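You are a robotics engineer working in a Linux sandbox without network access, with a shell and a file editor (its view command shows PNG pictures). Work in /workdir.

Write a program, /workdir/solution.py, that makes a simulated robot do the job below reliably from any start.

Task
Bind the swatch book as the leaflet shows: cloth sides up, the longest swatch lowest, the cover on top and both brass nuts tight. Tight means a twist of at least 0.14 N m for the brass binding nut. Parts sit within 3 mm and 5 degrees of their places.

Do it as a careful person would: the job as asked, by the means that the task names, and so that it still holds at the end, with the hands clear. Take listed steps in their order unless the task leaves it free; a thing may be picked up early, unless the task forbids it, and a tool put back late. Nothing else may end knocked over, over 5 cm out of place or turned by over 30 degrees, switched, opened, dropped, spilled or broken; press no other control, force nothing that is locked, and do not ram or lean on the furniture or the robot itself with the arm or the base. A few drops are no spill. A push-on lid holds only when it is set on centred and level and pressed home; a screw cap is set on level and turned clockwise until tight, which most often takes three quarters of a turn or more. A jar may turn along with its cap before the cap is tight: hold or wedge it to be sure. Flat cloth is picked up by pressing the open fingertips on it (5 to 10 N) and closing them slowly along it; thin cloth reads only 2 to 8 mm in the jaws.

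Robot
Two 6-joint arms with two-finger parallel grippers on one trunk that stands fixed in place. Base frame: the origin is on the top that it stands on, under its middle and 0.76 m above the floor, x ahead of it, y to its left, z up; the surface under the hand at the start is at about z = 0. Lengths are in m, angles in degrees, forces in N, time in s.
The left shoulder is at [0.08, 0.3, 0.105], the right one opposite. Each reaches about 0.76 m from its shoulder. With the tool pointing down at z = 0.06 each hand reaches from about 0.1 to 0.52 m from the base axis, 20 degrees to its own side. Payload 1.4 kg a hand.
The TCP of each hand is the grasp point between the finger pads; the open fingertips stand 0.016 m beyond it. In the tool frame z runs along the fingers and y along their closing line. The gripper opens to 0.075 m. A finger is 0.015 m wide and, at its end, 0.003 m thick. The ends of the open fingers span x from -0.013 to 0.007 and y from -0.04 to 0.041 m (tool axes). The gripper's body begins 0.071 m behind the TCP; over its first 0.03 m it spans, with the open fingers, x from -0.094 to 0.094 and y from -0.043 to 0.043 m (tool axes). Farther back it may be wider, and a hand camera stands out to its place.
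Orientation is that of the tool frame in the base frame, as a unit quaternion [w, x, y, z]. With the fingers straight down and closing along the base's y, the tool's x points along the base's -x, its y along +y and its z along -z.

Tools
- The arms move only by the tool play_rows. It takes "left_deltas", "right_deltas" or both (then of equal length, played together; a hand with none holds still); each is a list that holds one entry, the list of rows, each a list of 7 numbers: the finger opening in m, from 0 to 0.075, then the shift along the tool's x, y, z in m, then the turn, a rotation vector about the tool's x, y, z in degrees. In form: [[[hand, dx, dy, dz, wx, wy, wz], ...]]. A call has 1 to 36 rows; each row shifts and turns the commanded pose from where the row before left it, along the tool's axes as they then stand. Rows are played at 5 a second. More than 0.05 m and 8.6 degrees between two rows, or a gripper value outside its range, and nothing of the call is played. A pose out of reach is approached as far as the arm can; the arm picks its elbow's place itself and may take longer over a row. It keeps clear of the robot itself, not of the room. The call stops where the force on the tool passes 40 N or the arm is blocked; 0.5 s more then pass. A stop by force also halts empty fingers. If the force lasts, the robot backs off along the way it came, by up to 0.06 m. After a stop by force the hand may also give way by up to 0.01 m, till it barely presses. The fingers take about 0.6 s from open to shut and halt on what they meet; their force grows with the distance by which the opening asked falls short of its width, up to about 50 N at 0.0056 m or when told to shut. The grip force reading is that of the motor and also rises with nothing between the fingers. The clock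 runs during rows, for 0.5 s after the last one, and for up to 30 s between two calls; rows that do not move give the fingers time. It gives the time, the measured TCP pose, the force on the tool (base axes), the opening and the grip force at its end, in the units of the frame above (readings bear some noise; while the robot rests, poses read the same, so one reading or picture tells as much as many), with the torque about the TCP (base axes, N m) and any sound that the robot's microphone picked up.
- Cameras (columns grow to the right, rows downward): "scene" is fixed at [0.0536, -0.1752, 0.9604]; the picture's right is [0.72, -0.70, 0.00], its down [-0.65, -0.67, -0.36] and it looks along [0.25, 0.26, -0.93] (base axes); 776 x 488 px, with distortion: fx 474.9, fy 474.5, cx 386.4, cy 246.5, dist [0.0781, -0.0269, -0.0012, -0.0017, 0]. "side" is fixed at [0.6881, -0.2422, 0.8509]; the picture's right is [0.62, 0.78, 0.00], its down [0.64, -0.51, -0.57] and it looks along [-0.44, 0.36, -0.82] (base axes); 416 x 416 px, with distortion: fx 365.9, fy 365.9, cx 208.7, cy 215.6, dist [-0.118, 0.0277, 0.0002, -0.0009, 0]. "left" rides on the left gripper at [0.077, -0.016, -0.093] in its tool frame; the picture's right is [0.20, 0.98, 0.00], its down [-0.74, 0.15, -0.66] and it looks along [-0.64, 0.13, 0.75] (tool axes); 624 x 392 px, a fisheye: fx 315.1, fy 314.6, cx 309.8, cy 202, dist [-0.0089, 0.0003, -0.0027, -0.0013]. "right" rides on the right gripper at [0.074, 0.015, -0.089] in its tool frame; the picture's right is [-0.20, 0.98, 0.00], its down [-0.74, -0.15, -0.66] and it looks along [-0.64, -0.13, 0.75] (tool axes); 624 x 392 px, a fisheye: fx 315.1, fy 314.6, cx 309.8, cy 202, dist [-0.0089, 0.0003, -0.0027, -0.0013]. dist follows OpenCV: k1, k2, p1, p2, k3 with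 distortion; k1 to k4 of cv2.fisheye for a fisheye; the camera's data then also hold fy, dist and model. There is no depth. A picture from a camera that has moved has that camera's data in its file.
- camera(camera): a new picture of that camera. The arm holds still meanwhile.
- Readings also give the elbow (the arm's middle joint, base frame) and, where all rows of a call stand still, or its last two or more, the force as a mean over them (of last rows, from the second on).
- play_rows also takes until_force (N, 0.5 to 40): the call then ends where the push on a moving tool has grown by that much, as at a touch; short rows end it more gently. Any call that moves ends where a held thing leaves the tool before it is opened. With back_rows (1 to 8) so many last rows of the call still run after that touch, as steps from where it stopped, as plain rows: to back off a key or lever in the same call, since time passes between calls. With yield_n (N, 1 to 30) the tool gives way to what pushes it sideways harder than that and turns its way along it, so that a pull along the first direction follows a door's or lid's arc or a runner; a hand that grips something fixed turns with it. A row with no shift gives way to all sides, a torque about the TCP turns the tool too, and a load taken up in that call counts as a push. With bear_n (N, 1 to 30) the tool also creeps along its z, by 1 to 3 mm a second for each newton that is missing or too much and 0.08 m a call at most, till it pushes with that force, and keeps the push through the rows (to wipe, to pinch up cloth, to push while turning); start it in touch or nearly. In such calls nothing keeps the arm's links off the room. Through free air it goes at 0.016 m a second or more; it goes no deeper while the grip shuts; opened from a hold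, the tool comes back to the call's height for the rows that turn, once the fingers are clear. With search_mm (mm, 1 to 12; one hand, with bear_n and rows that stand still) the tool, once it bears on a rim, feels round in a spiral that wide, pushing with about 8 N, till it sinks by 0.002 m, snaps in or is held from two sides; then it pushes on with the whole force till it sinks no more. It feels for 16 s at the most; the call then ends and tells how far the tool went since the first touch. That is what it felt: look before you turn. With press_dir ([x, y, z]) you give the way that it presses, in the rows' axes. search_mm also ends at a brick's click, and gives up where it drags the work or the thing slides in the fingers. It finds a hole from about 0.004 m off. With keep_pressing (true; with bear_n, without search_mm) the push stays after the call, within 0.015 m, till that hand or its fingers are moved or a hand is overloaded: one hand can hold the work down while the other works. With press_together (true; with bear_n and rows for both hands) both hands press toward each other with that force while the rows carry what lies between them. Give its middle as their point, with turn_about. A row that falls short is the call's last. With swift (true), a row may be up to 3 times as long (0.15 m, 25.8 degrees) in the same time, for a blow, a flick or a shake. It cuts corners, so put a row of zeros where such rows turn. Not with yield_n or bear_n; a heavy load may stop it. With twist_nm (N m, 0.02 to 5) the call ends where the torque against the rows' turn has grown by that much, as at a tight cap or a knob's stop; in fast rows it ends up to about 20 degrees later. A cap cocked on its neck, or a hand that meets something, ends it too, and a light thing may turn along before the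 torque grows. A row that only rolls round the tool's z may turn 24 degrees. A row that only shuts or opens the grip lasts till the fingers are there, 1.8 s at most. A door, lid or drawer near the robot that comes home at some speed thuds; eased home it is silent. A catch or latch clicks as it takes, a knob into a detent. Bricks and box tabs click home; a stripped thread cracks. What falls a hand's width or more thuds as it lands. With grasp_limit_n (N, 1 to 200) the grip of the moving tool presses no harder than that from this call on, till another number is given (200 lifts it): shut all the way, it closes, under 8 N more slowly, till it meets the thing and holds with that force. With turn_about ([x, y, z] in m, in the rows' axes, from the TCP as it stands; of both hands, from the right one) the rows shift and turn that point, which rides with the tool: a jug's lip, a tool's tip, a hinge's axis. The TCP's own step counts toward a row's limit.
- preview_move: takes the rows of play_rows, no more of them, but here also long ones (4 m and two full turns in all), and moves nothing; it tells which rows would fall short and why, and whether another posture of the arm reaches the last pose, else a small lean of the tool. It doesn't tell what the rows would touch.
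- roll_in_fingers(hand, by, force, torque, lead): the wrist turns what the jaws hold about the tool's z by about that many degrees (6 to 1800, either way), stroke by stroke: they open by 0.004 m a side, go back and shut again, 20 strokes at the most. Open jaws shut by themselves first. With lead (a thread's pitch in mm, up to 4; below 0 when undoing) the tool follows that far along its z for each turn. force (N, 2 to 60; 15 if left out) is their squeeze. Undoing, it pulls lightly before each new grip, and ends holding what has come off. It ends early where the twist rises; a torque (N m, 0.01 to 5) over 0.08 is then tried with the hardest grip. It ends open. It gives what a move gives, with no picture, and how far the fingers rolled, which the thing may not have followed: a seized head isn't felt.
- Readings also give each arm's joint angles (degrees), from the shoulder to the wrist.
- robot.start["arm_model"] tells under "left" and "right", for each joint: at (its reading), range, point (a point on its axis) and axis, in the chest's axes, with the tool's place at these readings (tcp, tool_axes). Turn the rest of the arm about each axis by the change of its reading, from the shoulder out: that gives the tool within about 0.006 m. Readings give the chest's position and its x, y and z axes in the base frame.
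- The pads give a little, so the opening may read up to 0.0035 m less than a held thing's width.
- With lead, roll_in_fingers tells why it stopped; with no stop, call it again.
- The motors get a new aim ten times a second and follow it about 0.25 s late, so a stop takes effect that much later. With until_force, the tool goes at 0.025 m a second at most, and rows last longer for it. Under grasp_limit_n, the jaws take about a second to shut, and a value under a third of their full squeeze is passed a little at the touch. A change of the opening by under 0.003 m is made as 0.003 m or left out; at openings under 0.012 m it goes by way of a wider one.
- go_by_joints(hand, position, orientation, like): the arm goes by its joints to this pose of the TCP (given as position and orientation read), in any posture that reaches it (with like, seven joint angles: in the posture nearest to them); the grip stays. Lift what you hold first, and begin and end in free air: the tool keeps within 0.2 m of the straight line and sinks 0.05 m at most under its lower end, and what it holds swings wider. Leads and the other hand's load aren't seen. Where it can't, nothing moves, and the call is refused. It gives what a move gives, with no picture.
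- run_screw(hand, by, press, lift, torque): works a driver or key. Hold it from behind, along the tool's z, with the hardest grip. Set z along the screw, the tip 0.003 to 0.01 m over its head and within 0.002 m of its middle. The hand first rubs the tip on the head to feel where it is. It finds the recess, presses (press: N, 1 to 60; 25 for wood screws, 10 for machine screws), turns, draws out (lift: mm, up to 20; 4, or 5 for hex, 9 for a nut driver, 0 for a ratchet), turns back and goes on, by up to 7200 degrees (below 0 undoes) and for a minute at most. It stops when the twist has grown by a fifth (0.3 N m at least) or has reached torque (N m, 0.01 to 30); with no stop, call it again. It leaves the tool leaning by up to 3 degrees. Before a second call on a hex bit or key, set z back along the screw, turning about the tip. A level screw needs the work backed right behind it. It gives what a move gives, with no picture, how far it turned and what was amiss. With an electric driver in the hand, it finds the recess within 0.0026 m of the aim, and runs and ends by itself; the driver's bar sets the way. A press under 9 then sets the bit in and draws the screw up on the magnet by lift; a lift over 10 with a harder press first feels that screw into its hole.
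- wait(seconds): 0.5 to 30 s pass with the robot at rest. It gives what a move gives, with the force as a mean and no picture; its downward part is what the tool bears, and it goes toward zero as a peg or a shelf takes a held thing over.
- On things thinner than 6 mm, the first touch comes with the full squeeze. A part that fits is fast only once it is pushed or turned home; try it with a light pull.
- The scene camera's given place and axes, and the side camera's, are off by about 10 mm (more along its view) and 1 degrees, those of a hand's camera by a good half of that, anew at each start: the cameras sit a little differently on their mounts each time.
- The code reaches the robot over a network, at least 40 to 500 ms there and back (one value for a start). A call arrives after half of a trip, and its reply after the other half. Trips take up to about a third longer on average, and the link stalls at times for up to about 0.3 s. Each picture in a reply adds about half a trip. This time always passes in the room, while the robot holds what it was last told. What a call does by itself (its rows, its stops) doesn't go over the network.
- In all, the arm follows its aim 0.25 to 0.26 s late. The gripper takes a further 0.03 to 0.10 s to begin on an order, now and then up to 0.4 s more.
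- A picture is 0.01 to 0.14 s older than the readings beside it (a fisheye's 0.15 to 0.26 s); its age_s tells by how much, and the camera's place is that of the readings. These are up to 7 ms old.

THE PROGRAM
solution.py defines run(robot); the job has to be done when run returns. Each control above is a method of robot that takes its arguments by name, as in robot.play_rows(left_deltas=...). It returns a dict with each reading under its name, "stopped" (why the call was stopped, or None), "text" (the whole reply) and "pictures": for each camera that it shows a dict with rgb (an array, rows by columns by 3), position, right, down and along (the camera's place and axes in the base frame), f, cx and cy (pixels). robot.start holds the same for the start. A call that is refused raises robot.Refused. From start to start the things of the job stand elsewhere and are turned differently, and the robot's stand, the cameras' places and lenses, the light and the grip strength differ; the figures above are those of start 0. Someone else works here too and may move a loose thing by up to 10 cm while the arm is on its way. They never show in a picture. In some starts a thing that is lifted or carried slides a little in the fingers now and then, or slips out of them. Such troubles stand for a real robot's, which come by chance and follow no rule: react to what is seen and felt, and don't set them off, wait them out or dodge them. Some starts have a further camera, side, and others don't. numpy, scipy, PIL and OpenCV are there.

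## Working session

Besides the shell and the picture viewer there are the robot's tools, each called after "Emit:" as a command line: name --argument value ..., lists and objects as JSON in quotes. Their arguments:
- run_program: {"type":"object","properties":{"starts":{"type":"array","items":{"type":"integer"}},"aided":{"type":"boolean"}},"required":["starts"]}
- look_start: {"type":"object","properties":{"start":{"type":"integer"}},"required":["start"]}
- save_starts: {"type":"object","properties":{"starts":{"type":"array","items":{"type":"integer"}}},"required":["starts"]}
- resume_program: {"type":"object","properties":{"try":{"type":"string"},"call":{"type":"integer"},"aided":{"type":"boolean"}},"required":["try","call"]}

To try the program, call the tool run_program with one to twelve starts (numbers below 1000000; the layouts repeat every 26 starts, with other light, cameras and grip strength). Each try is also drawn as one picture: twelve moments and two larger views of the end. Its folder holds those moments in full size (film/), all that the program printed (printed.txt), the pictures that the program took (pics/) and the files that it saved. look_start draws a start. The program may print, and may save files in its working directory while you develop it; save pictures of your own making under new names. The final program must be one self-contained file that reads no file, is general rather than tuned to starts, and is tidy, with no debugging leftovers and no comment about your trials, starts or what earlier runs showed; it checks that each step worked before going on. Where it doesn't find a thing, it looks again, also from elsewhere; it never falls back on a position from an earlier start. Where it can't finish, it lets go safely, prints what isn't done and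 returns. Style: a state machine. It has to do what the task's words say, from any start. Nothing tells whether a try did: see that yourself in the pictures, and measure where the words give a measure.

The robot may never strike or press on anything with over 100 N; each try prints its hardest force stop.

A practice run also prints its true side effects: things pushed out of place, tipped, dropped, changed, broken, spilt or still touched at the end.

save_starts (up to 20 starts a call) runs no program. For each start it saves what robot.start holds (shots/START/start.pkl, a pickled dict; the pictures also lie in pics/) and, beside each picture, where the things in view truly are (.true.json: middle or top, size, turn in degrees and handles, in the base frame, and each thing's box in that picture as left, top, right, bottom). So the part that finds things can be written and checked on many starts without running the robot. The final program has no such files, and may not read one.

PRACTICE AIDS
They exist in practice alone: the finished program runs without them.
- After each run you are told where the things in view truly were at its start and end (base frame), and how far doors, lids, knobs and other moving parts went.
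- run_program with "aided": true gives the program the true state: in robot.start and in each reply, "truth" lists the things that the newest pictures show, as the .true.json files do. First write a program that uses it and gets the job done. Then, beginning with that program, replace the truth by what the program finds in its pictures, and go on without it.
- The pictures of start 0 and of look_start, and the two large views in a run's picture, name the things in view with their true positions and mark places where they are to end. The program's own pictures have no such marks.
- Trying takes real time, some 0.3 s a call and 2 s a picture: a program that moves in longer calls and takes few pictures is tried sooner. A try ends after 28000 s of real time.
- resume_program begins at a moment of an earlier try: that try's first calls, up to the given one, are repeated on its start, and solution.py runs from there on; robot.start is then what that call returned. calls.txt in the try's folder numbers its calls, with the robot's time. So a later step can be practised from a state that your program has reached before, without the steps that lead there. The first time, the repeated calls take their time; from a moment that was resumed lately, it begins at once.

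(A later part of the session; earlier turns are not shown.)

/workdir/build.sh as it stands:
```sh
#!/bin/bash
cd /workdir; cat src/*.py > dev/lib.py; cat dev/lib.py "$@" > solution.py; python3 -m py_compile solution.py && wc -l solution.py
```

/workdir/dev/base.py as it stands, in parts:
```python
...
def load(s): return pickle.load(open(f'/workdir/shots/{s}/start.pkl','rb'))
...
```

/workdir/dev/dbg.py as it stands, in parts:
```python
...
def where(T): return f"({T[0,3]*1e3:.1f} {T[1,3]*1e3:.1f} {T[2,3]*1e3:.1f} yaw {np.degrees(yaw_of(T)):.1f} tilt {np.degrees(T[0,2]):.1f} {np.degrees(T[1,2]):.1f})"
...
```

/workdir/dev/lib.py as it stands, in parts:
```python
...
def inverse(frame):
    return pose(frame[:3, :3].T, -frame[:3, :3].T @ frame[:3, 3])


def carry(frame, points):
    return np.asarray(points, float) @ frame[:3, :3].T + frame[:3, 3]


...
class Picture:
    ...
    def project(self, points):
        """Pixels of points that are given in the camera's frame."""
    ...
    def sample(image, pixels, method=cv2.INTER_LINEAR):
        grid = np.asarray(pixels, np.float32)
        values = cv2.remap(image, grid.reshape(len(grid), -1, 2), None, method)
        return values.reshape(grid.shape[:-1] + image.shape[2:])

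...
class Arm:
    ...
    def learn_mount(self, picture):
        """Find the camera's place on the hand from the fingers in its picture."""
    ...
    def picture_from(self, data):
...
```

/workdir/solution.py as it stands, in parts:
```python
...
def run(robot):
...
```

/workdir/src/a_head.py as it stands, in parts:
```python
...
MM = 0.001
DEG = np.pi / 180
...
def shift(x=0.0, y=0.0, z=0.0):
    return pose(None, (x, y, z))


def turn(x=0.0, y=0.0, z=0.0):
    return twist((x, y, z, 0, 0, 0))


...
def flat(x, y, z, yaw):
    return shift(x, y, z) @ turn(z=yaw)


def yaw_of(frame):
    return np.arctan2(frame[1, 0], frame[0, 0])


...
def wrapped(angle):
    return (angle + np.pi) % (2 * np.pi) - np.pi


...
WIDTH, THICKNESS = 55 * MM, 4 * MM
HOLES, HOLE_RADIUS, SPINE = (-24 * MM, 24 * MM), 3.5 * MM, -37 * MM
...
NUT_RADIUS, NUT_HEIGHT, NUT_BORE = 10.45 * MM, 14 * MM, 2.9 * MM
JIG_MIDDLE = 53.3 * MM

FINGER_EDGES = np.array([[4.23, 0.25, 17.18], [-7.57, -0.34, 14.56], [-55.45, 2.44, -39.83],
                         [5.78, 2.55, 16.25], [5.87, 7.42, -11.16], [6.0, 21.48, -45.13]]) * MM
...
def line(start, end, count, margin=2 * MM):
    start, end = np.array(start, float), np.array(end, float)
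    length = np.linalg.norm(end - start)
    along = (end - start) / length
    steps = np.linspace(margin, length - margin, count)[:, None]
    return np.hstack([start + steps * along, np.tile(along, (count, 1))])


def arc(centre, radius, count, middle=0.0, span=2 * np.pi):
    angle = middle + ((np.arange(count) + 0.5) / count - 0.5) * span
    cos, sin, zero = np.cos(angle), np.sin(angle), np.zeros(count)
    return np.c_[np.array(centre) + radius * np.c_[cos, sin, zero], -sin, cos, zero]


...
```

```bash
cd /workdir && cat dev/dbg.py dev/exp_4.py dev/base.py
```

```text
import pickle, time, sys
np.set_printoptions(precision=2, suppress=True, linewidth=200)
LOG = open('log.txt', 'w', buffering=1)
def say(*a): print(*a, file=LOG)
def show(T): v = untwist(T); return f"[{v[3]*1e3:.1f} {v[4]*1e3:.1f} {v[5]*1e3:.1f} | {np.degrees(v[0]):.1f} {np.degrees(v[1]):.1f} {np.degrees(v[2]):.1f}]"
def where(T): return f"({T[0,3]*1e3:.1f} {T[1,3]*1e3:.1f} {T[2,3]*1e3:.1f} yaw {np.degrees(yaw_of(T)):.1f} tilt {np.degrees(T[0,2]):.1f} {np.degrees(T[1,2]):.1f})"
def shares(f): return ' '.join(f"{k}:{f.matched[k]}/{f.visible[k]}" for k in f.matched)
def overlay(name, picture, *items, k=2):
    im = cv2.resize(picture.data['rgb'][..., ::-1], None, fx=k, fy=k, interpolation=cv2.INTER_CUBIC)
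    for (outline, T), col in zip(items, ((0,255,0),(255,0,255),(255,255,0),(0,0,255))*9):
        X = np.vstack(list(outline(inverse(T)[:3,3]).values()))[:, :3]
        for u in picture.project(carry(T, X)):
            x, y = ((u+.5)*k-.5).round().astype(int); im[max(y,0):max(y+2,0), max(x,0):max(x+2,0)] = col
    cv2.imwrite(name+'.jpg', im)
def extra(r):
    return [x for x in r['text'].split('\n') if not any(x.startswith(k) for k in ('t:','left_','right_','chest','taken','left joints','right joints'))]
def true_of(robot, key, camera='left'):
    r = robot.camera(camera=camera); return [(x['centre'], x['yaw'], x['tilt']) for x in r.get('truth', []) if key in x['name']]
def see_jig(arm, top=BACK_TOP, hide=(), first=False, name=None):
    p = arm.look(); outline = partial(jig_outline, top); guess = inverse(p.eye) @ arm.jig
    mask = p.without(*hide)
    doubt = spread(3*DEG, 3*DEG, 0.02, 0.015) if first else spread(0.5*DEG, 0.5*DEG, 0.002, 0.002)
    start = p.best_shift(outline, guess, np.eye(3)[:2], 0.025, 0.002, mask) if first else None
    f = p.fit(outline, guess, doubt, 14 if first else 5, mask, start)
    say('jig', show(inverse(guess) @ f.in_camera), shares(f))
    arm.learn(p, f)
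    if name: overlay(name, p, (outline, f.in_camera))
    return p, f
def run(robot):
    L, R = Arm(robot, 'left'), Arm(robot, 'right')
    for a in (L, R): say('mount', a.learn_mount(a.picture_from(robot.start['pictures'][a.side])))
    shots, truth = [], list(robot.start['truth'])
    def shot(a):
        r = robot.camera(camera=a.side); shots.append((a.side, a.joints, a.opening, r['pictures'][a.side])); truth.extend(r['truth'])
    R.swing(np.radians((0,-20,95,85,90,0))); shot(R)
    for q in ((-40,-15,90,85,90,-110),(-12,-20,95,85,90,-100),(20,-20,95,85,90,-70),(55,-10,85,85,90,-40),(68,8,67,85,90,-25)):
        ok = L.swing(np.radians(q)); say(q, ok, np.degrees(L.joints), L.reply['t'], extra(L.reply)); shot(L)
    pickle.dump((robot.start, shots, truth), open('shots.pkl', 'wb'))
    back = [x for x in truth if 'book back' in x['name']][0]
    L.first_jig = flat(0.28, back['centre'][1]+JIG_MIDDLE, 0, -90*DEG)
    go = lambda T, **k: L.swing(L.posture(T)[0], **k)
    for i,(x, y, z, yaw) in enumerate(((0.0,0,0.13,0), (0.0,0.03,0.1,40))):
        go(L.jig @ flat(x, y, z, yaw*DEG) @ DOWNWARD); see_jig(L, first=True)
    nuts = [x['centre'] for x in truth if 'binding nut' in x['name']]
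    c = min(nuts, key=lambda c: abs(np.hypot(c[0]-.06, c[1]-.3) - .3))
    N = flat(c[0], c[1], NUT_HEIGHT, np.arctan2(c[1]-.3, c[0]-.06))
    grip = shift(0, 0, FINGERTIP-0.011) @ DOWNWARD
    L.jaws = 0.04
    go(shift(z=0.06) @ N @ grip)
    for h in (0.018, None):
        p = L.look(); guess = inverse(p.eye) @ N
        f = p.fit(nut_outline, guess, spread(0.5*DEG, 0.01, 0.008, 0.003), 5, None, p.best_shift(nut_outline, guess, np.eye(3)[:2], 0.012, 0.001))
        say('nut', where(p.eye @ f.in_camera), shares(f)); N = levelled(p.eye @ f.in_camera, NUT_HEIGHT)
        if h: L.glide(shift(z=h) @ N @ grip, hold=2)
    L.glide(P := N @ grip, step=0.005); say('at grip', show(inverse(P) @ L.tool), L.force)
    L.set_jaws(0.0, grasp_limit_n=30); say('closed', L.opening, L.reply['left_grip_force'], extra(L.reply), L.reply['t'])
    def held(guess, name=None):
        p = L.look(); f = p.fit(nut_outline, inverse(L.mount) @ guess, spread(2*DEG, 0.01, 0.003, 0.002), 6)
        H = L.mount @ f.in_camera; say('held', show(grip @ H), shares(f))
        if name: overlay(name, p, (nut_outline, f.in_camera), (partial(jig_outline, BACK_TOP), inverse(p.eye) @ L.jig), k=3)
        return H, p, f
    H, _, _ = held(inverse(grip))
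    post = L.jig @ shift(HOLES[0]); bearing = np.arctan2(post[1,3]-.3, post[0,3]-.06)
    top = lambda x, y, z, yaw=bearing+70*DEG: flat(*(L.jig @ shift(HOLES[0]))[:2,3], POST_TOP + NUT_HEIGHT + z, yaw) @ shift(x, y) @ inverse(H)
    go(top(-0.03, 0, 0.015), before=[shift(z=0.075) @ L.tool]); H, _, _ = held(H, 'o_held')
    see_jig(L, hide=[carry(inverse(L.mount) @ H, box_edges((-.011,.011),(-.011,.011),(-.014,0)))], name='o_side')
    for k in range(4):
        L.glide(top(0, 0, 0.008), top(0, 0, 0.003), step=0.005); a = show(inverse(top(0,0,0.003)) @ L.tool); t = L.reply['t']
        L.settle(top(0, 0, 0.003)); b = show(inverse(top(0,0,0.003)) @ L.tool); t = L.reply['t'] - t
        L.glide(top(0, 0, 0.001), step=0.001); say('hover', a, b, f'{t:.1f}', show(inverse(top(0,0,0.001)) @ L.tool), np.degrees(L.trim))
        if k < 3: L.glide(top(0.01*(k-1), 0.01, 0.008))
    H, p, f = held(H, 'o_hover')
    L.glide(top(0, 0, -0.003), step=0.001); say('down', show(inverse(L.jig) @ L.tool @ H), L.force, extra(L.reply), L.reply['t'])
    L.play([], 3, bear_n=5, search_mm=3); L.command = L.read_tool; say('search', show(inverse(L.jig) @ L.tool @ H), L.force, extra(L.reply), L.reply['t'])
    H, p, f = held(H, 'o_in'); say(true_of(robot, 'binding nut'))
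    for i in range(5):
        n = 6
        L.play_rows([[0, 0,0,0, 0,0,24]]*n, L.command @ turn(z=24*n*DEG), twist_nm=0.2)
        say('turned', show(inverse(L.jig) @ L.tool), L.force, L.reply['left_wrist_torque'], np.degrees(L.joints[5]), extra(L.reply), L.reply['t'], true_of(robot, 'binding nut'))
        if L.reply['stopped']: break
        L.play_rows([[0.034, 0,0,0, 0,0,0]] + [[0.034, 0,0,0, 0,0,-24]]*n + [[0.0]*7], L.command @ turn(z=-24*n*DEG))
        say('back', show(inverse(L.jig) @ L.tool), L.force, L.opening, L.reply['left_grip_force'], np.degrees(L.joints[5]), extra(L.reply), L.reply['t'])
    L.set_jaws(0.04); L.glide(shift(z=0.04) @ L.tool); see_jig(L, name='o_end')
import numpy as np, cv2, pickle, json
from scipy.spatial.transform import Rotation as Rot
def load(s): return pickle.load(open(f'/workdir/shots/{s}/start.pkl','rb'))
def truth(s):
    T={}
    for c in ['scene','left','right','side']:
        try:
            for x in json.load(open(f'/workdir/shots/{s}/pics/000_{c}.true.json'))['things']:
                T[(x['name'],tuple(x['centre']))]=x
        except FileNotFoundError: pass
    return list(T.values())
def camRT(p):
    R=np.array([p['right'],p['down'],p['along']]).T
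    u,_,v=np.linalg.svd(R); return u@v,np.array(p['position'])
def proj_cam(p,X):
    X=np.asarray(X,float); d=p['dist']
    if p['model']=='fisheye':
        r=np.hypot(X[...,0],X[...,1])+1e-12; th=np.arctan2(r,X[...,2]); t2=th*th
        s=th*(1+t2*(d[0]+t2*(d[1]+t2*(d[2]+t2*d[3]))))/r
        x,y=X[...,0]*s,X[...,1]*s
    else:
        a,b=X[...,0]/X[...,2],X[...,1]/X[...,2]; r2=a*a+b*b
        k=1+r2*(d[0]+r2*(d[1]+r2*d[4]))
        x=a*k+2*d[2]*a*b+d[3]*(r2+2*a*a); y=b*k+d[2]*(r2+2*b*b)+2*d[3]*a*b
    return np.stack([p['f']*x+p['cx'],p['fy']*y+p['cy']],-1)
def proj(p,X):
    R,t=camRT(p); return proj_cam(p,(np.asarray(X)-t)@R)
def ortho(p,z,x0,x1,y0,y1,res):
    xs=np.arange(x1,x0,-res); ys=np.arange(y1,y0,-res)
    X=np.stack(np.broadcast_arrays(xs[:,None],ys[None,:],z),-1)
    uv=proj(p,X).astype(np.float32)
    return cv2.remap(p['rgb'],uv[...,0],uv[...,1],cv2.INTER_CUBIC)
class Kin:
    def __init__(s,start,side):
        m=start['arm_model'][side]; k=[0,1,3,4,5,6]
        s.at=np.radians(m['at'])[k]; s.rng=np.radians(m['range'])[k]
        s.pt=np.array(m['point'])[k]+[0,0,0.105]; s.ax=np.array(m['axis'])[k]; s.ax/=np.linalg.norm(s.ax,axis=1)[:,None]
        s.tcp=np.array(m['tcp'])+[0,0,0.105]; u,_,v=np.linalg.svd(np.array(m['tool_axes']).T); s.R0=u@v
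    def fk(s,q):
        R=np.eye(3); t=np.zeros(3); P=[];A=[]
        for i in range(6):
            p=R@s.pt[i]+t; a=R@s.ax[i]; P.append(p);A.append(a)
            Q=cv2.Rodrigues(a*(q[i]-s.at[i]))[0]; R=Q@R; t=Q@(t-p)+p
        x=R@s.tcp+t; P=np.array(P);A=np.array(A)
        return x,R@s.R0,np.vstack([np.cross(A,x-P).T,A.T])
    def ik(s,x,R,q0=None):
        q=s.at.copy() if q0 is None else q0.copy()
        if q0 is None: q[0]=s.at[0]+s.ax[0][2]*np.arctan2(x[1]-s.pt[0][1],x[0]-s.pt[0][0])
        for _ in range(100):
            a,B,J=s.fk(q); e=np.r_[x-a,0.2*Rot.from_matrix(R@B.T).as_rotvec()]; J=J*np.array([1,1,1,.2,.2,.2])[:,None]
            d=np.linalg.solve(J.T@J+1e-5*np.eye(6),J.T@e); q+=d*min(1,0.3/(np.abs(d).max()+1e-9))
            if np.linalg.norm(e)<1e-5: break
        return q,np.linalg.norm(e)
def down(yaw):
    c,s=np.cos(np.radians(yaw)),np.sin(np.radians(yaw)); x=np.array([c,s,0]); z=np.array([0,0,-1.]); return np.array([x,np.cross(z,x),z]).T
```

```bash
cd /workdir && cat dev/exp_1.py dev/plan0.py dev/mont.py && ls v | head -50 && nproc && free -g && python3 -c "
import pickle
s,sh,tr=pickle.load(open('runs/009_start3/shots.pkl','rb'))
print(s.keys())
seen=set()
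for t in tr:
    k=(t['name'],tuple(t['centre']))
    if k not in seen: seen.add(k); print({a:b for a,b in t.items() if a not in ('box','handles')})
"
```

```text
def see_jig(arm, top=BACK_TOP, hide=(), first=False, name=None):
    p = arm.look(); outline = partial(jig_outline, top); guess = inverse(p.eye) @ arm.jig
    mask = p.without(*hide)
    doubt = spread(3*DEG, 3*DEG, 0.02, 0.015) if first else spread(0.5*DEG, 0.5*DEG, 0.002, 0.002)
    start = p.best_shift(outline, guess, np.eye(3)[:2], 0.025, 0.002, mask) if first else None
    f = p.fit(outline, guess, doubt, 14 if first else 5, mask, start)
    print('jig', show(inverse(guess) @ f.in_camera), f.matched, f.visible)
    arm.learn(p, f)
    if name: overlay(name, p, (outline, f.in_camera))
    return p, f
def run(robot):
    t0=time.time()
    L = Arm(robot, 'left')
    print('mount', L.learn_mount(L.picture_from(robot.start['pictures']['left'])), L.calibration[12:18]*1e3)
    L.first_jig = flat(0.28, 0.06+JIG_MIDDLE, 0, -90*DEG)
    for i,(x, y, z, yaw) in enumerate(((0.0,0,0.13,0), (0.0,0.03,0.1,40), (0.01,-0.03,0.09,-20), (0,0,0.095,0))):
        L.swing(L.jig @ flat(x, y, z, yaw*DEG) @ DOWNWARD, 3); see_jig(L, first=i<2)
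    print('cal', np.degrees(L.calibration[:12]), L.calibration[12:]*1e3)
    P, length = true_plate(robot, 'green'); outline = partial(plate_outline, length)
    grip = shift(0.025, 0, FINGERTIP-0.008) @ DOWNWARD
    L.swing(shift(z=0.07) @ P @ shift(-0.02) @ grip, 3)
    for h in (0.035, 0.016, None):
        p = L.look(); guess = inverse(p.eye) @ P
        f = p.fit(outline, guess, spread(1.5*DEG, 3*DEG, 0.008, 0.005), 10, None, p.best_shift(outline, guess, np.eye(3)[:2], 0.012, 0.001))
        print('plate', where(p.eye @ f.in_camera), f.matched, f.visible); L.learn(p, f, 0.017); P = levelled(p.eye @ f.in_camera, 0.017); print('  ->', where(p.eye @ f.in_camera))
        if h: L.glide(shift(z=h) @ P @ grip, hold=3)
    overlay('o_pre', p, (outline, f.in_camera))
    L.settle(shift(z=0.014) @ P @ grip, 0.001)
    L.glide(P @ grip, step=0.005); print('at grip', show(inverse(P @ grip) @ L.tool), L.force)
    L.set_jaws(0.0, 7, grasp_limit_n=20); print('closed', L.opening, L.reply['left_grip_force'], extra(L.reply))
    def held(guess, name=None):
        p = L.look(); f = p.fit(outline, inverse(L.mount) @ guess, spread(3*DEG, 2*DEG, 0.004, 0.003), 8)
        H = L.mount @ f.in_camera; print('held', show(grip @ H), f.matched, f.visible)
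        if name: overlay(name, p, (outline, f.in_camera))
        return H, p, f
    H = inverse(grip)
    H, _, _ = held(H)
    L.glide(shift(z=0.06) @ L.aim, step=0.01); H, _, _ = held(H, 'o_held'); print(true_of(robot, 'green'), where(L.tool @ H))
    top = lambda x, y, z: L.jig @ shift(x, y, POST_TOP + THICKNESS + z) @ inverse(H)
    L.swing(top(0.0, 0.04, 0.012), 3); H, _, _ = held(H)
    see_jig(L, hide=[carry(inverse(L.mount) @ H, plate_body(length))], name='o_side')
    L.glide(top(0, 0, 0.008))
    for z in (0.005, 0.002):
        L.glide(top(0, 0, z), step=0.002); print('glide', show(inverse(top(0,0,z)) @ L.tool)); ok = L.settle(top(0, 0, z)); print('settled', ok, show(inverse(top(0,0,z)) @ L.tool), L.reply['t'])
        H, p, f = held(H); overlay(f'o_hover{z*1e3:.0f}', p, (partial(jig_outline, BACK_TOP), inverse(p.eye) @ L.jig), k=3)
    print(true_of(robot, 'green'), where(L.tool @ H))
    for i in range(5):
        L.glide(shift(z=-0.003) @ L.aim, step=0.0015); print('down', show(inverse(L.jig) @ L.tool @ H), L.force, extra(L.reply))
    H, p, f = held(H); overlay('o_in', p, (outline, f.in_camera), k=3)
    for i in range(4):
        L.glide(shift(z=-0.009) @ L.aim, step=0.003); print('down', show(inverse(L.jig) @ L.tool @ H), L.force, extra(L.reply))
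    H, p, f = held(H)
    L.set_jaws(0.066); L.glide(shift(z=0.07) @ L.aim); print(true_of(robot, 'green'))
    see_jig(L, name='o_end')
    print('real', time.time()-t0)
import sys,pickle; sys.path.insert(0,'dev')
from lib import *
from base import load, truth
class R: pass
order='blue beige green yellow red grey teal orange cover'.split()
def pitched(x, depth, back, pitch): return shift(x,0,-depth) @ turn(z=np.pi*back) @ DOWNWARD @ turn(y=pitch*DEG) @ shift(z=-FINGERTIP)
for s in range(26):
    T=truth(s); r=R(); r.start=load(s); A={k:Arm(r,k) for k in ('left','right')}
    rest=[x['centre'][1] for x in T if 'beige' in x['name'] or 'green' in x['name']]
    jy=0.06 if np.mean(rest)<0.345 else 0.16
    if s==25: jy=.01
    if s in (11,15): jy=.19
    J=flat(.28,jy+JIG_MIDDLE,0,-90*DEG); out=[]
    for n in order:
        x=[x for x in T if (n+' canvas' in x['name'] or n=='cover' and 'book cover' in x['name'])]
        if not x: out.append('?'.ljust(14)); continue
        x=x[0]; L=x['size'][0]; P=flat(*x['centre'][:2],.017,x['yaw']*DEG)@shift(-L/2-SPINE); o=[]
        for side in A:
            for back in (0,1):
                for pitch in (0,-15,15,-28,28):
                    g=pitched(SPINE+L/2,.008,back,pitch)
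                    if all(A[side].posture(F@g)[1]>3*DEG for F in (P,shift(z=.05)@P,J@shift(z=.07),J@shift(z=.02))):
                        o.append(side[0]+'SR'[back]+(str(pitch) if pitch else '')); break
        out.append(','.join(o).ljust(14))
    print('%2d %.2f'%(s,jy),'|'.join(out))
import sys, cv2, numpy as np
# usage: mont.py out cols width files...
out, cols, w = sys.argv[1], int(sys.argv[2]), int(sys.argv[3]); ims=[]
for f in sys.argv[4:]:
    im=cv2.imread(f)
    if im is None: continue
    im=cv2.resize(im,(w,int(w*0.63)),interpolation=cv2.INTER_AREA); cv2.putText(im,'/'.join(f.split('/')[-3:])[-42:],(4,14),0,0.45,(0,255,255),1); ims.append(im)
while len(ims)%cols: ims.append(ims[0]*0)
cv2.imwrite('/workdir/v/'+out+'.png',np.vstack([np.hstack(ims[i:i+cols]) for i in range(0,len(ims),cols)]))
a.png
b.png
left.png
m.png
m0.png
m1.png
m2.png
m3.png
m4.png
right.png
2
               total        used        free      shared  buff/cache   available
Mem:               3           0           3           0           0           3
Swap:              0           0           0
dict_keys(['stopped', 'text', 't', 'left_position', 'left_orientation', 'left_wrist_force', 'left_wrist_torque', 'left_opening', 'left_grip_force', 'left_joint angles', 'left_elbow', 'right_position', 'right_orientation', 'right_wrist_force', 'right_wrist_torque', 'right_opening', 'right_grip_force', 'right_joint angles', 'right_elbow', 'chest position', 'chest axes', 'truth', 'pictures', 'arm_model'])
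{'name': 'blue canvas swatch', 'centre': [0.363, -0.087, 0.015], 'size': [0.175, 0.055, 0.004], 'yaw': -83.0, 'tilt': 0, 'foot_top_z': [0.013, 0.017]}
{'name': 'beige canvas swatch', 'centre': [0.16, 0.461, 0.015], 'size': [0.164, 0.055, 0.004], 'yaw': -106.0, 'tilt': 0, 'foot_top_z': [0.013, 0.017]}
{'name': 'green canvas swatch', 'centre': [0.405, 0.392, 0.015], 'size': [0.153, 0.055, 0.004], 'yaw': -106.0, 'tilt': 0, 'foot_top_z': [0.013, 0.017]}
{'name': 'yellow canvas swatch', 'centre': [0.194, -0.109, 0.015], 'size': [0.142, 0.055, 0.004], 'yaw': -83.0, 'tilt': 0, 'foot_top_z': [0.013, 0.017]}
{'name': 'red canvas swatch', 'centre': [0.242, 0.438, 0.015], 'size': [0.131, 0.055, 0.004], 'yaw': -106.0, 'tilt': 0, 'foot_top_z': [0.013, 0.017]}
{'name': 'grey canvas swatch', 'centre': [0.447, -0.076, 0.015], 'size': [0.12, 0.055, 0.004], 'yaw': -83.0, 'tilt': 0, 'foot_top_z': [0.013, 0.017]}
{'name': 'teal canvas swatch', 'centre': [0.279, -0.098, 0.015], 'size': [0.109, 0.055, 0.004], 'yaw': -83.0, 'tilt': 0, 'foot_top_z': [0.013, 0.017]}
{'name': 'orange canvas swatch', 'centre': [0.323, 0.415, 0.015], 'size': [0.098, 0.055, 0.004], 'yaw': -106.0, 'tilt': 0, 'foot_top_z': [0.013, 0.017]}
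{'name': 'swatch book cover', 'centre': [0.393, 0.087, 0.015], 'size': [0.087, 0.055, 0.004], 'yaw': -102.0, 'tilt': 0, 'foot_top_z': [0.013, 0.017]}
{'name': 'brass binding nut', 'centre': [0.383, 0.191, 0.007], 'size': [0.021, 0.021, 0.014], 'yaw': 160.0, 'tilt': 0, 'foot_top_z': [0.0, 0.014]}
{'name': 'brass binding nut', 'centre': [0.475, 0.279, 0.007], 'size': [0.021, 0.021, 0.014], 'yaw': 2.0, 'tilt': 0, 'foot_top_z': [0.0, 0.014]}
{'name': 'rain hood', 'centre': [0.36, -0.3, 0.016], 'size': [0.09, 0.09, 0.032], 'yaw': 0.0, 'tilt': 0, 'foot_top_z': [0.0, 0.032]}
{'name': 'cover pole', 'centre': [0.38, -0.45, 0.099], 'size': [0.14, 0.14, 0.197], 'yaw': 0.0, 'tilt': 0, 'foot_top_z': [0.0, 0.197]}
{'name': 'knurled hood nut', 'centre': [0.5, -0.39, 0.012], 'size': [0.034, 0.034, 0.024], 'yaw': 0.0, 'tilt': 0, 'foot_top_z': [0.0, 0.024]}
{'name': 'cracked louver', 'centre': [0.23, -0.31, 0.017], 'size': [0.054, 0.054, 0.034], 'yaw': 0.0, 'tilt': 0, 'foot_top_z': [0.0, 0.034]}
{'name': 'swatch rest', 'centre': [0.282, 0.427, 0.007], 'size': [0.08, 0.31, 0.013], 'yaw': -106.0, 'tilt': 0, 'foot_top_z': [0.0, 0.013]}
{'name': 'swatch book back', 'centre': [0.28, 0.16, 0.031], 'size': [0.18, 0.057, 0.051], 'yaw': -90.0, 'tilt': 0, 'foot_top_z': [0.006, 0.057]}
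{'name': 'swatch rest', 'centre': [0.393, 0.087, 0.007], 'size': [0.08, 0.068, 0.013], 'yaw': -102.0, 'tilt': 0, 'foot_top_z': [0.0, 0.013]}
{'name': 'scrap tray', 'centre': [0.215, -0.46, 0.014], 'size': [0.12, 0.1, 0.028], 'yaw': 0.0, 'tilt': 0, 'foot_top_z': [0.0, 0.028]}
{'name': 'swatch rest', 'centre': [0.32, -0.093, 0.007], 'size': [0.08, 0.31, 0.013], 'yaw': -83.0, 'tilt': 0, 'foot_top_z': [0.0, 0.013]}
```

View /workdir/start0/pics/000_scene.png

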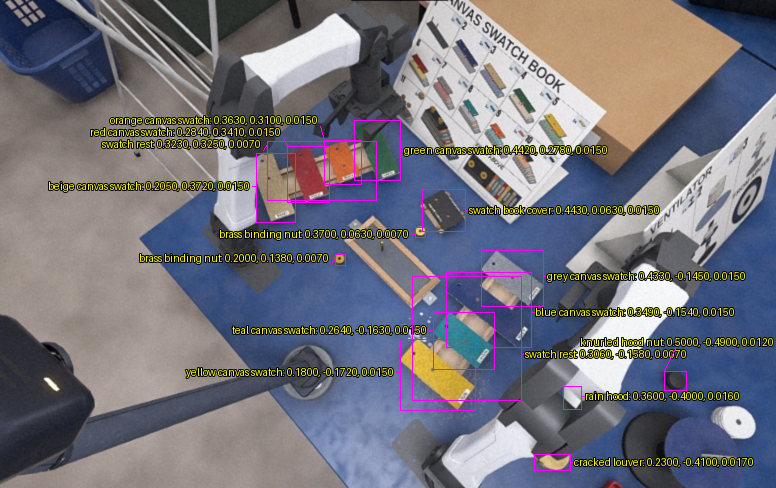

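```bash
cd /workdir && cat > dev/sv.py <<'EOF'
import sys,pickle; sys.path.insert(0,'/workdir/dev')
from lib import *
class Rb: pass
def survey(s, run='009'):
    start,shots,truth=pickle.load(open(f'/workdir/runs/{run}_start{s}/shots.pkl','rb'))
    r=Rb(); r.start=start
    A={k:Arm(r,k) for k in ('left','right')}
    for a in A.values(): a.learn_mount(a.picture_from(start['pictures'][a.side]))
    P=[]
    for side,q,op,data in shots:
        a=A[side]; a.joints=q; a.opening=op; P.append((a,a.picture_from(data)))
    T={(x['name'],tuple(x['centre'])):x for x in truth}
    return A,P,list(T.values())
if __name__=='__main__':
    ims=[]
    for s in (3,12):
        A,P,T=survey(s)
        for a,p in P:
            xs=np.arange(.62,0.0,-.002); ys=np.arange(.62,-.4,-.002)
            X=np.stack(np.broadcast_arrays(xs[:,None],ys[None,:],.017),-1)
            uv=p.project(carry(inverse(p.eye),X))
            im=p.sample(p.data['rgb'],uv)*p.sample(p.clear,uv,cv2.INTER_NEAREST)[...,None]
            ims.append(im[...,::-1]); print(s,a.side,p.eye[:3,3],p.eye[:3,2])
    cv2.imwrite('/workdir/v/a.png',np.vstack([np.hstack(ims[i:i+3]) for i in range(0,12,3)]))
EOF
./build.sh && python3 dev/sv.py
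```

```text
567 solution.py
3 right [ 0.1453543  -0.28447799  0.29095738] [ 0.85481258 -0.12812056 -0.50287232]
3 left [0.17910716 0.54872842 0.34708401] [ 0.53129738 -0.39269072 -0.75067775]
3 left [0.2418458  0.45795134 0.33394665] [ 0.39158101 -0.58907249 -0.70686485]
3 left [0.24045228 0.34726873 0.31453398] [ 0.34372353 -0.7189191  -0.60416013]
3 left [0.2038413  0.21056952 0.31052632] [ 0.1952317  -0.82318243 -0.53315595]
3 left [0.1798259  0.10610378 0.3066442 ] [ 0.17669887 -0.84044503 -0.5122789 ]
12 right [ 0.13925295 -0.28360418  0.29420537] [ 0.85173967 -0.12977969 -0.50763843]
12 left [0.17516684 0.55146819 0.34775464] [ 0.53455126 -0.40152499 -0.74366164]
12 left [0.23756375 0.46207304 0.33310633] [ 0.39601032 -0.5861327  -0.70684106]
12 left [0.23739767 0.35295509 0.314701  ] [ 0.34578203 -0.72001213 -0.60167875]
12 left [0.19827449 0.21801253 0.30919271] [ 0.19548241 -0.82890497 -0.52412134]
12 left [0.17666766 0.11187425 0.30606423] [ 0.17670375 -0.84260765 -0.50871223]
```

View /workdir/v/a.png

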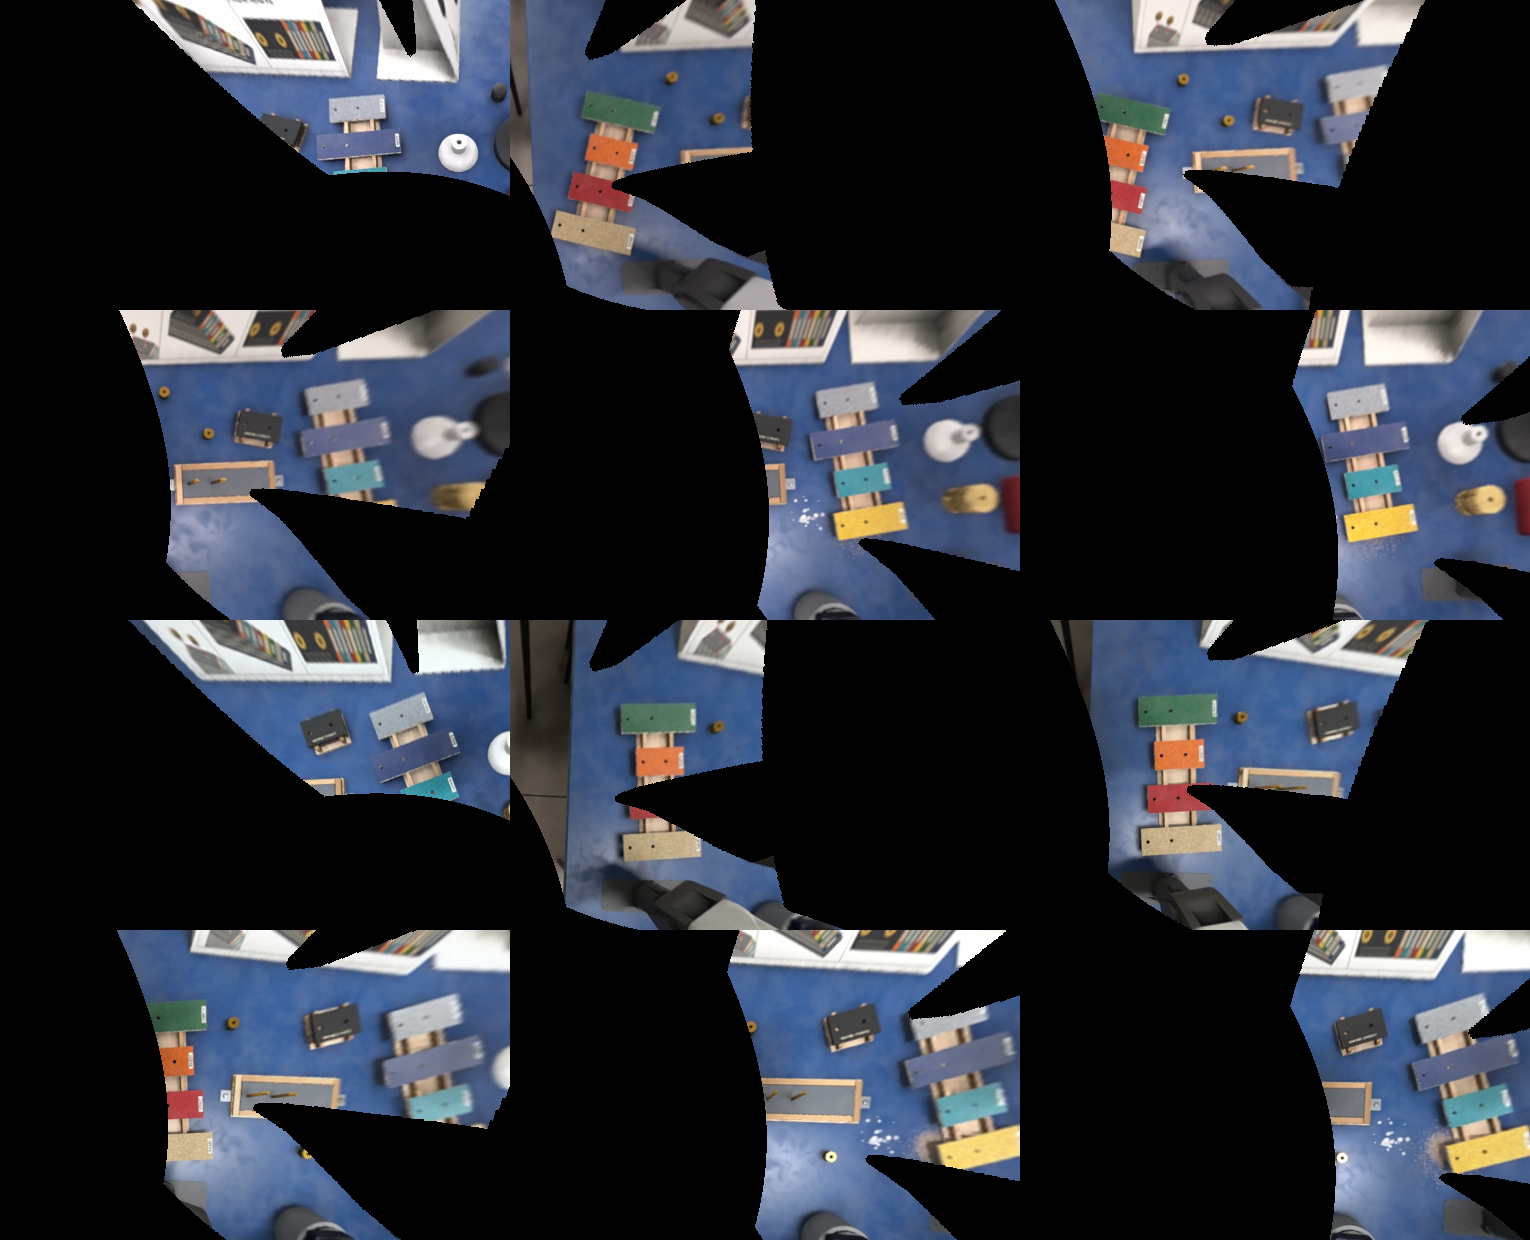

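```bash
cd /workdir && cat > src/c_find.py <<'EOF'
# --------------------------------------------------------------------------------------------
# Finding things anywhere on the table
# --------------------------------------------------------------------------------------------

class LevelView:
    """A picture spread out on a level plane, as maps of edge strength for twelve directions."""
    CELL, DIRECTIONS, MARGIN, UNSEEN = 2 * MM, 12, 90, 0.15

    def __init__(self, picture, height, mask=None):
        self.height = height
        xs, ys = (np.arange(low, high, self.CELL / 2) for low, high in BENCH)
        grid = np.stack(np.broadcast_arrays(xs[:, None], ys[None, :], height), -1)
        pixels = picture.project(carry(inverse(picture.eye), grid))
        lab = cv2.pyrDown(picture.sample(picture.lab, pixels))
        clear = picture.sample(picture.clear if mask is None else mask, pixels, cv2.INTER_NEAREST)[::2, ::2]
        clear = cv2.erode(np.ascontiguousarray(clear), np.ones((5, 5), np.uint8))
        left, top, self.columns, self.rows = cv2.boundingRect(clear)
        self.corner = np.array([xs[2 * top], ys[2 * left]])
        window = np.s_[top:top + self.rows, left:left + self.columns]
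        by_x, by_y = (slope[window] for slope in np.gradient(lab, axis=(0, 1)))
        angles = np.arange(self.DIRECTIONS) * np.pi / self.DIRECTIONS
        slopes = [np.linalg.norm(by_y * np.cos(angle) - by_x * np.sin(angle), axis=2) for angle in angles]
        self.maps = []
        for index, across in enumerate(slopes):
            edge = np.maximum(across - slopes[index - self.DIRECTIONS // 2], 0)
            edge = np.where(clear[window] > 0, edge / (edge + 2.5), self.UNSEEN)
            self.maps.append(np.pad(edge.astype(np.float32), self.MARGIN, constant_values=self.UNSEEN))

    def support(self, run, yaw):
        """For each cell, the mean edge strength along a run that is laid there with this yaw."""
        axes = turn(z=yaw)[:2, :2].T
        cells = (run[:, :2] @ axes / self.CELL).round().astype(int) + self.MARGIN
        directions = ((np.arctan2(run[:, 4], run[:, 3]) + yaw) * self.DIRECTIONS / np.pi).round().astype(int)
        total = np.zeros((self.rows, self.columns), np.float32)
        for (row, column), direction in zip(cells, directions % self.DIRECTIONS):
            total += self.maps[direction][row:row + self.rows, column:column + self.columns]
        return total / len(run)

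    def search(self, runs, yaws, count):
        """The poses at which all runs of an outline are best supported, the best first."""
        if not self.rows:
            return []
        best, best_yaw = np.zeros((2, self.rows, self.columns), np.float32)
        for yaw in yaws:
            score = np.prod([self.support(run, yaw) for run in runs], axis=0)
            best_yaw[score > best] = yaw
            best = np.maximum(best, score)
        best **= 1 / len(runs)
        peaks = np.argwhere((best >= cv2.dilate(best, np.ones((9, 9), np.uint8))) & (best > 1.8 * self.UNSEEN))
        peaks = sorted(map(tuple, peaks), key=lambda peak: -best[peak])[:count]
        self.scores = [best[peak] for peak in peaks]
        return [flat(*(self.corner + self.CELL * np.array(peak)), self.height, float(best_yaw[peak])) for peak in peaks]


EOF
python3 - <<'EOF'
import re
s=open('/workdir/src/a_head.py').read()
s=s.replace("JIG_MIDDLE = 53.3 * MM\n","JIG_MIDDLE = 53.3 * MM\nBENCH = (0.0, 0.62), (-0.36, 0.62)\n")
open('/workdir/src/a_head.py','w').write(s)
EOF
cat > dev/t1.py <<'EOF'
from sv import *
import time
np.set_printoptions(precision=2, suppress=True, linewidth=200)
def stub():
    e=50*MM; h=WIDTH/2
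    return [line((SPINE,h,0),(SPINE,-h,0),10), line((SPINE,-h,0),(e,-h,0),14), line((SPINE,h,0),(e,h,0),14), arc((HOLES[0],0,0),HOLE_RADIUS,8), arc((HOLES[1],0,0),HOLE_RADIUS,8)]
for s in (3,12,25):
    A,P,T=survey(s)
    plates=[(x['name'].split()[0], flat(*x['centre'],x['yaw']*DEG)@shift(-x['size'][0]/2-SPINE)) for x in T if 'canvas' in x['name'] or 'book cover' in x['name']]
    for a,p in P:
        t=time.time(); V=LevelView(p,.017); t1=time.time(); C=V.search(stub(),np.arange(0,360,3)*DEG,12); t2=time.time()
        out=[]
        for c,sc in zip(C,V.scores):
            n,F=min(plates,key=lambda e:np.linalg.norm((e[1]-c)[:2,3])); d=(c-F)[:2,3]*1e3; dy=np.degrees(wrapped(yaw_of(c)-yaw_of(F)))
            out.append(f"{n}({d[0]:.0f},{d[1]:.0f},{dy:.0f}){sc:.2f}" if np.hypot(*d)<35 and abs(dy)<15 else f"x{sc:.2f}")
        print(s,a.side,f"{t1-t:.2f} {t2-t1:.2f}",' '.join(out))
EOF
./build.sh && cd dev && python3 t1.py
```

```text
622 solution.py
3 right 0.10 0.13 x0.56 blue(-29,-13,-4)0.53 x0.47 x0.45 x0.44 x0.43 x0.43 x0.42 x0.42 x0.41 x0.37 x0.37
3 left 0.06 0.17 orange(-6,3,4)0.79 red(-6,-1,4)0.77 beige(-6,-6,4)0.74 green(-10,8,4)0.58 x0.44 x0.39 x0.37 x0.36 x0.34 x0.34 x0.34 x0.33
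3 left 0.08 0.24 green(-14,4,4)0.56 swatch(2,13,3)0.47 x0.45 grey(6,17,2)0.45 x0.40 x0.40 blue(7,11,5)0.40 x0.39 orange(-10,1,4)0.38 x0.38 x0.37 x0.36
3 left 0.08 0.23 x0.67 grey(-0,21,2)0.59 teal(5,9,2)0.54 x0.49 blue(1,13,2)0.44 swatch(-4,13,3)0.39 x0.39 x0.37 x0.37 x0.37 x0.37 x0.35
3 left 0.06 0.17 yellow(4,7,2)0.81 teal(1,13,2)0.71 grey(-6,21,2)0.66 blue(-3,17,2)0.63 x0.48 x0.46 x0.44 x0.40 x0.40 x0.40 x0.40 x0.40
3 left 0.05 0.14 yellow(0,7,2)0.85 teal(-3,13,2)0.74 grey(-10,19,2)0.70 blue(-7,15,2)0.63 x0.49 x0.46 x0.43 x0.41 x0.41 x0.41 x0.40 yellow(24,23,11)0.39
12 right 0.06 0.15 grey(-9,-4,3)0.72 blue(-7,-8,3)0.56 swatch(-16,-9,4)0.50 x0.49 x0.48 x0.45 x0.44 x0.44 x0.39 x0.38 x0.37 x0.37
12 left 0.08 0.21 orange(0,20,-2)0.77 beige(-0,29,-2)0.75 green(3,15,-2)0.66 x0.41 x0.39 x0.38 x0.36 x0.36 x0.35 x0.35 x0.34 x0.34
12 left 0.08 0.24 red(12,8,-2)0.83 beige(12,13,-2)0.82 orange(12,2,-2)0.81 green(17,-1,-2)0.68 x0.45 swatch(-2,5,-5)0.44 orange(-20,2,-5)0.40 x0.39 x0.39 x0.39 x0.39 x0.39
12 left 0.07 0.23 x0.52 x0.49 x0.44 swatch(10,-33,-5)0.44 x0.44 x0.42 x0.42 x0.41 x0.41 x0.40 x0.40 teal(-5,-28,-3)0.39
12 left 0.06 0.17 x0.48 x0.46 x0.43 x0.43 x0.41 x0.41 x0.39 x0.36 x0.36 x0.36 x0.36 x0.35
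12 left 0.05 0.15 x0.56 x0.51 x0.48 x0.48 x0.47 x0.44 x0.41 x0.40 x0.40 x0.39 x0.39 x0.39
25 right 0.05 0.15 grey(-27,3,1)0.64 swatch(-25,-1,1)0.55 x0.53 blue(-21,1,1)0.49 x0.48 x0.46 x0.45 x0.44 x0.42 x0.42 x0.41 x0.39
25 left 0.07 0.22 orange(-10,8,1)0.72 green(-14,7,1)0.66 beige(-6,6,1)0.49 x0.40 orange(18,16,4)0.35 x0.35 x0.34 x0.33 x0.32 x0.32 x0.32 x0.32
25 left 0.08 0.25 beige(-4,4,1)0.81 orange(-8,6,1)0.79 green(-10,5,1)0.73 red(-4,5,1)0.55 x0.46 swatch(-11,21,1)0.46 x0.43 orange(24,12,1)0.40 beige(24,16,1)0.39 x0.39 x0.38 x0.37
25 left 0.07 0.25 swatch(-9,17,1)0.55 grey(-11,25,-2)0.51 x0.49 x0.43 blue(-9,23,4)0.43 x0.42 x0.41 x0.39 x0.39 x0.38 x0.38 x0.37
25 left 0.06 0.18 x0.63 swatch(-5,11,1)0.60 teal(-3,15,-2)0.53 yellow(-1,14,4)0.52 blue(-5,15,1)0.48 grey(-7,15,1)0.42 x0.40 x0.39 x0.38 x0.38 teal(29,13,-2)0.37 x0.37
25 left 0.06 0.16 yellow(-1,10,1)0.80 teal(-3,9,-2)0.66 grey(-9,11,-2)0.63 swatch(-5,5,1)0.54 blue(-7,11,1)0.51 x0.48 x0.44 x0.42 x0.41 x0.40 x0.40 x0.40
```

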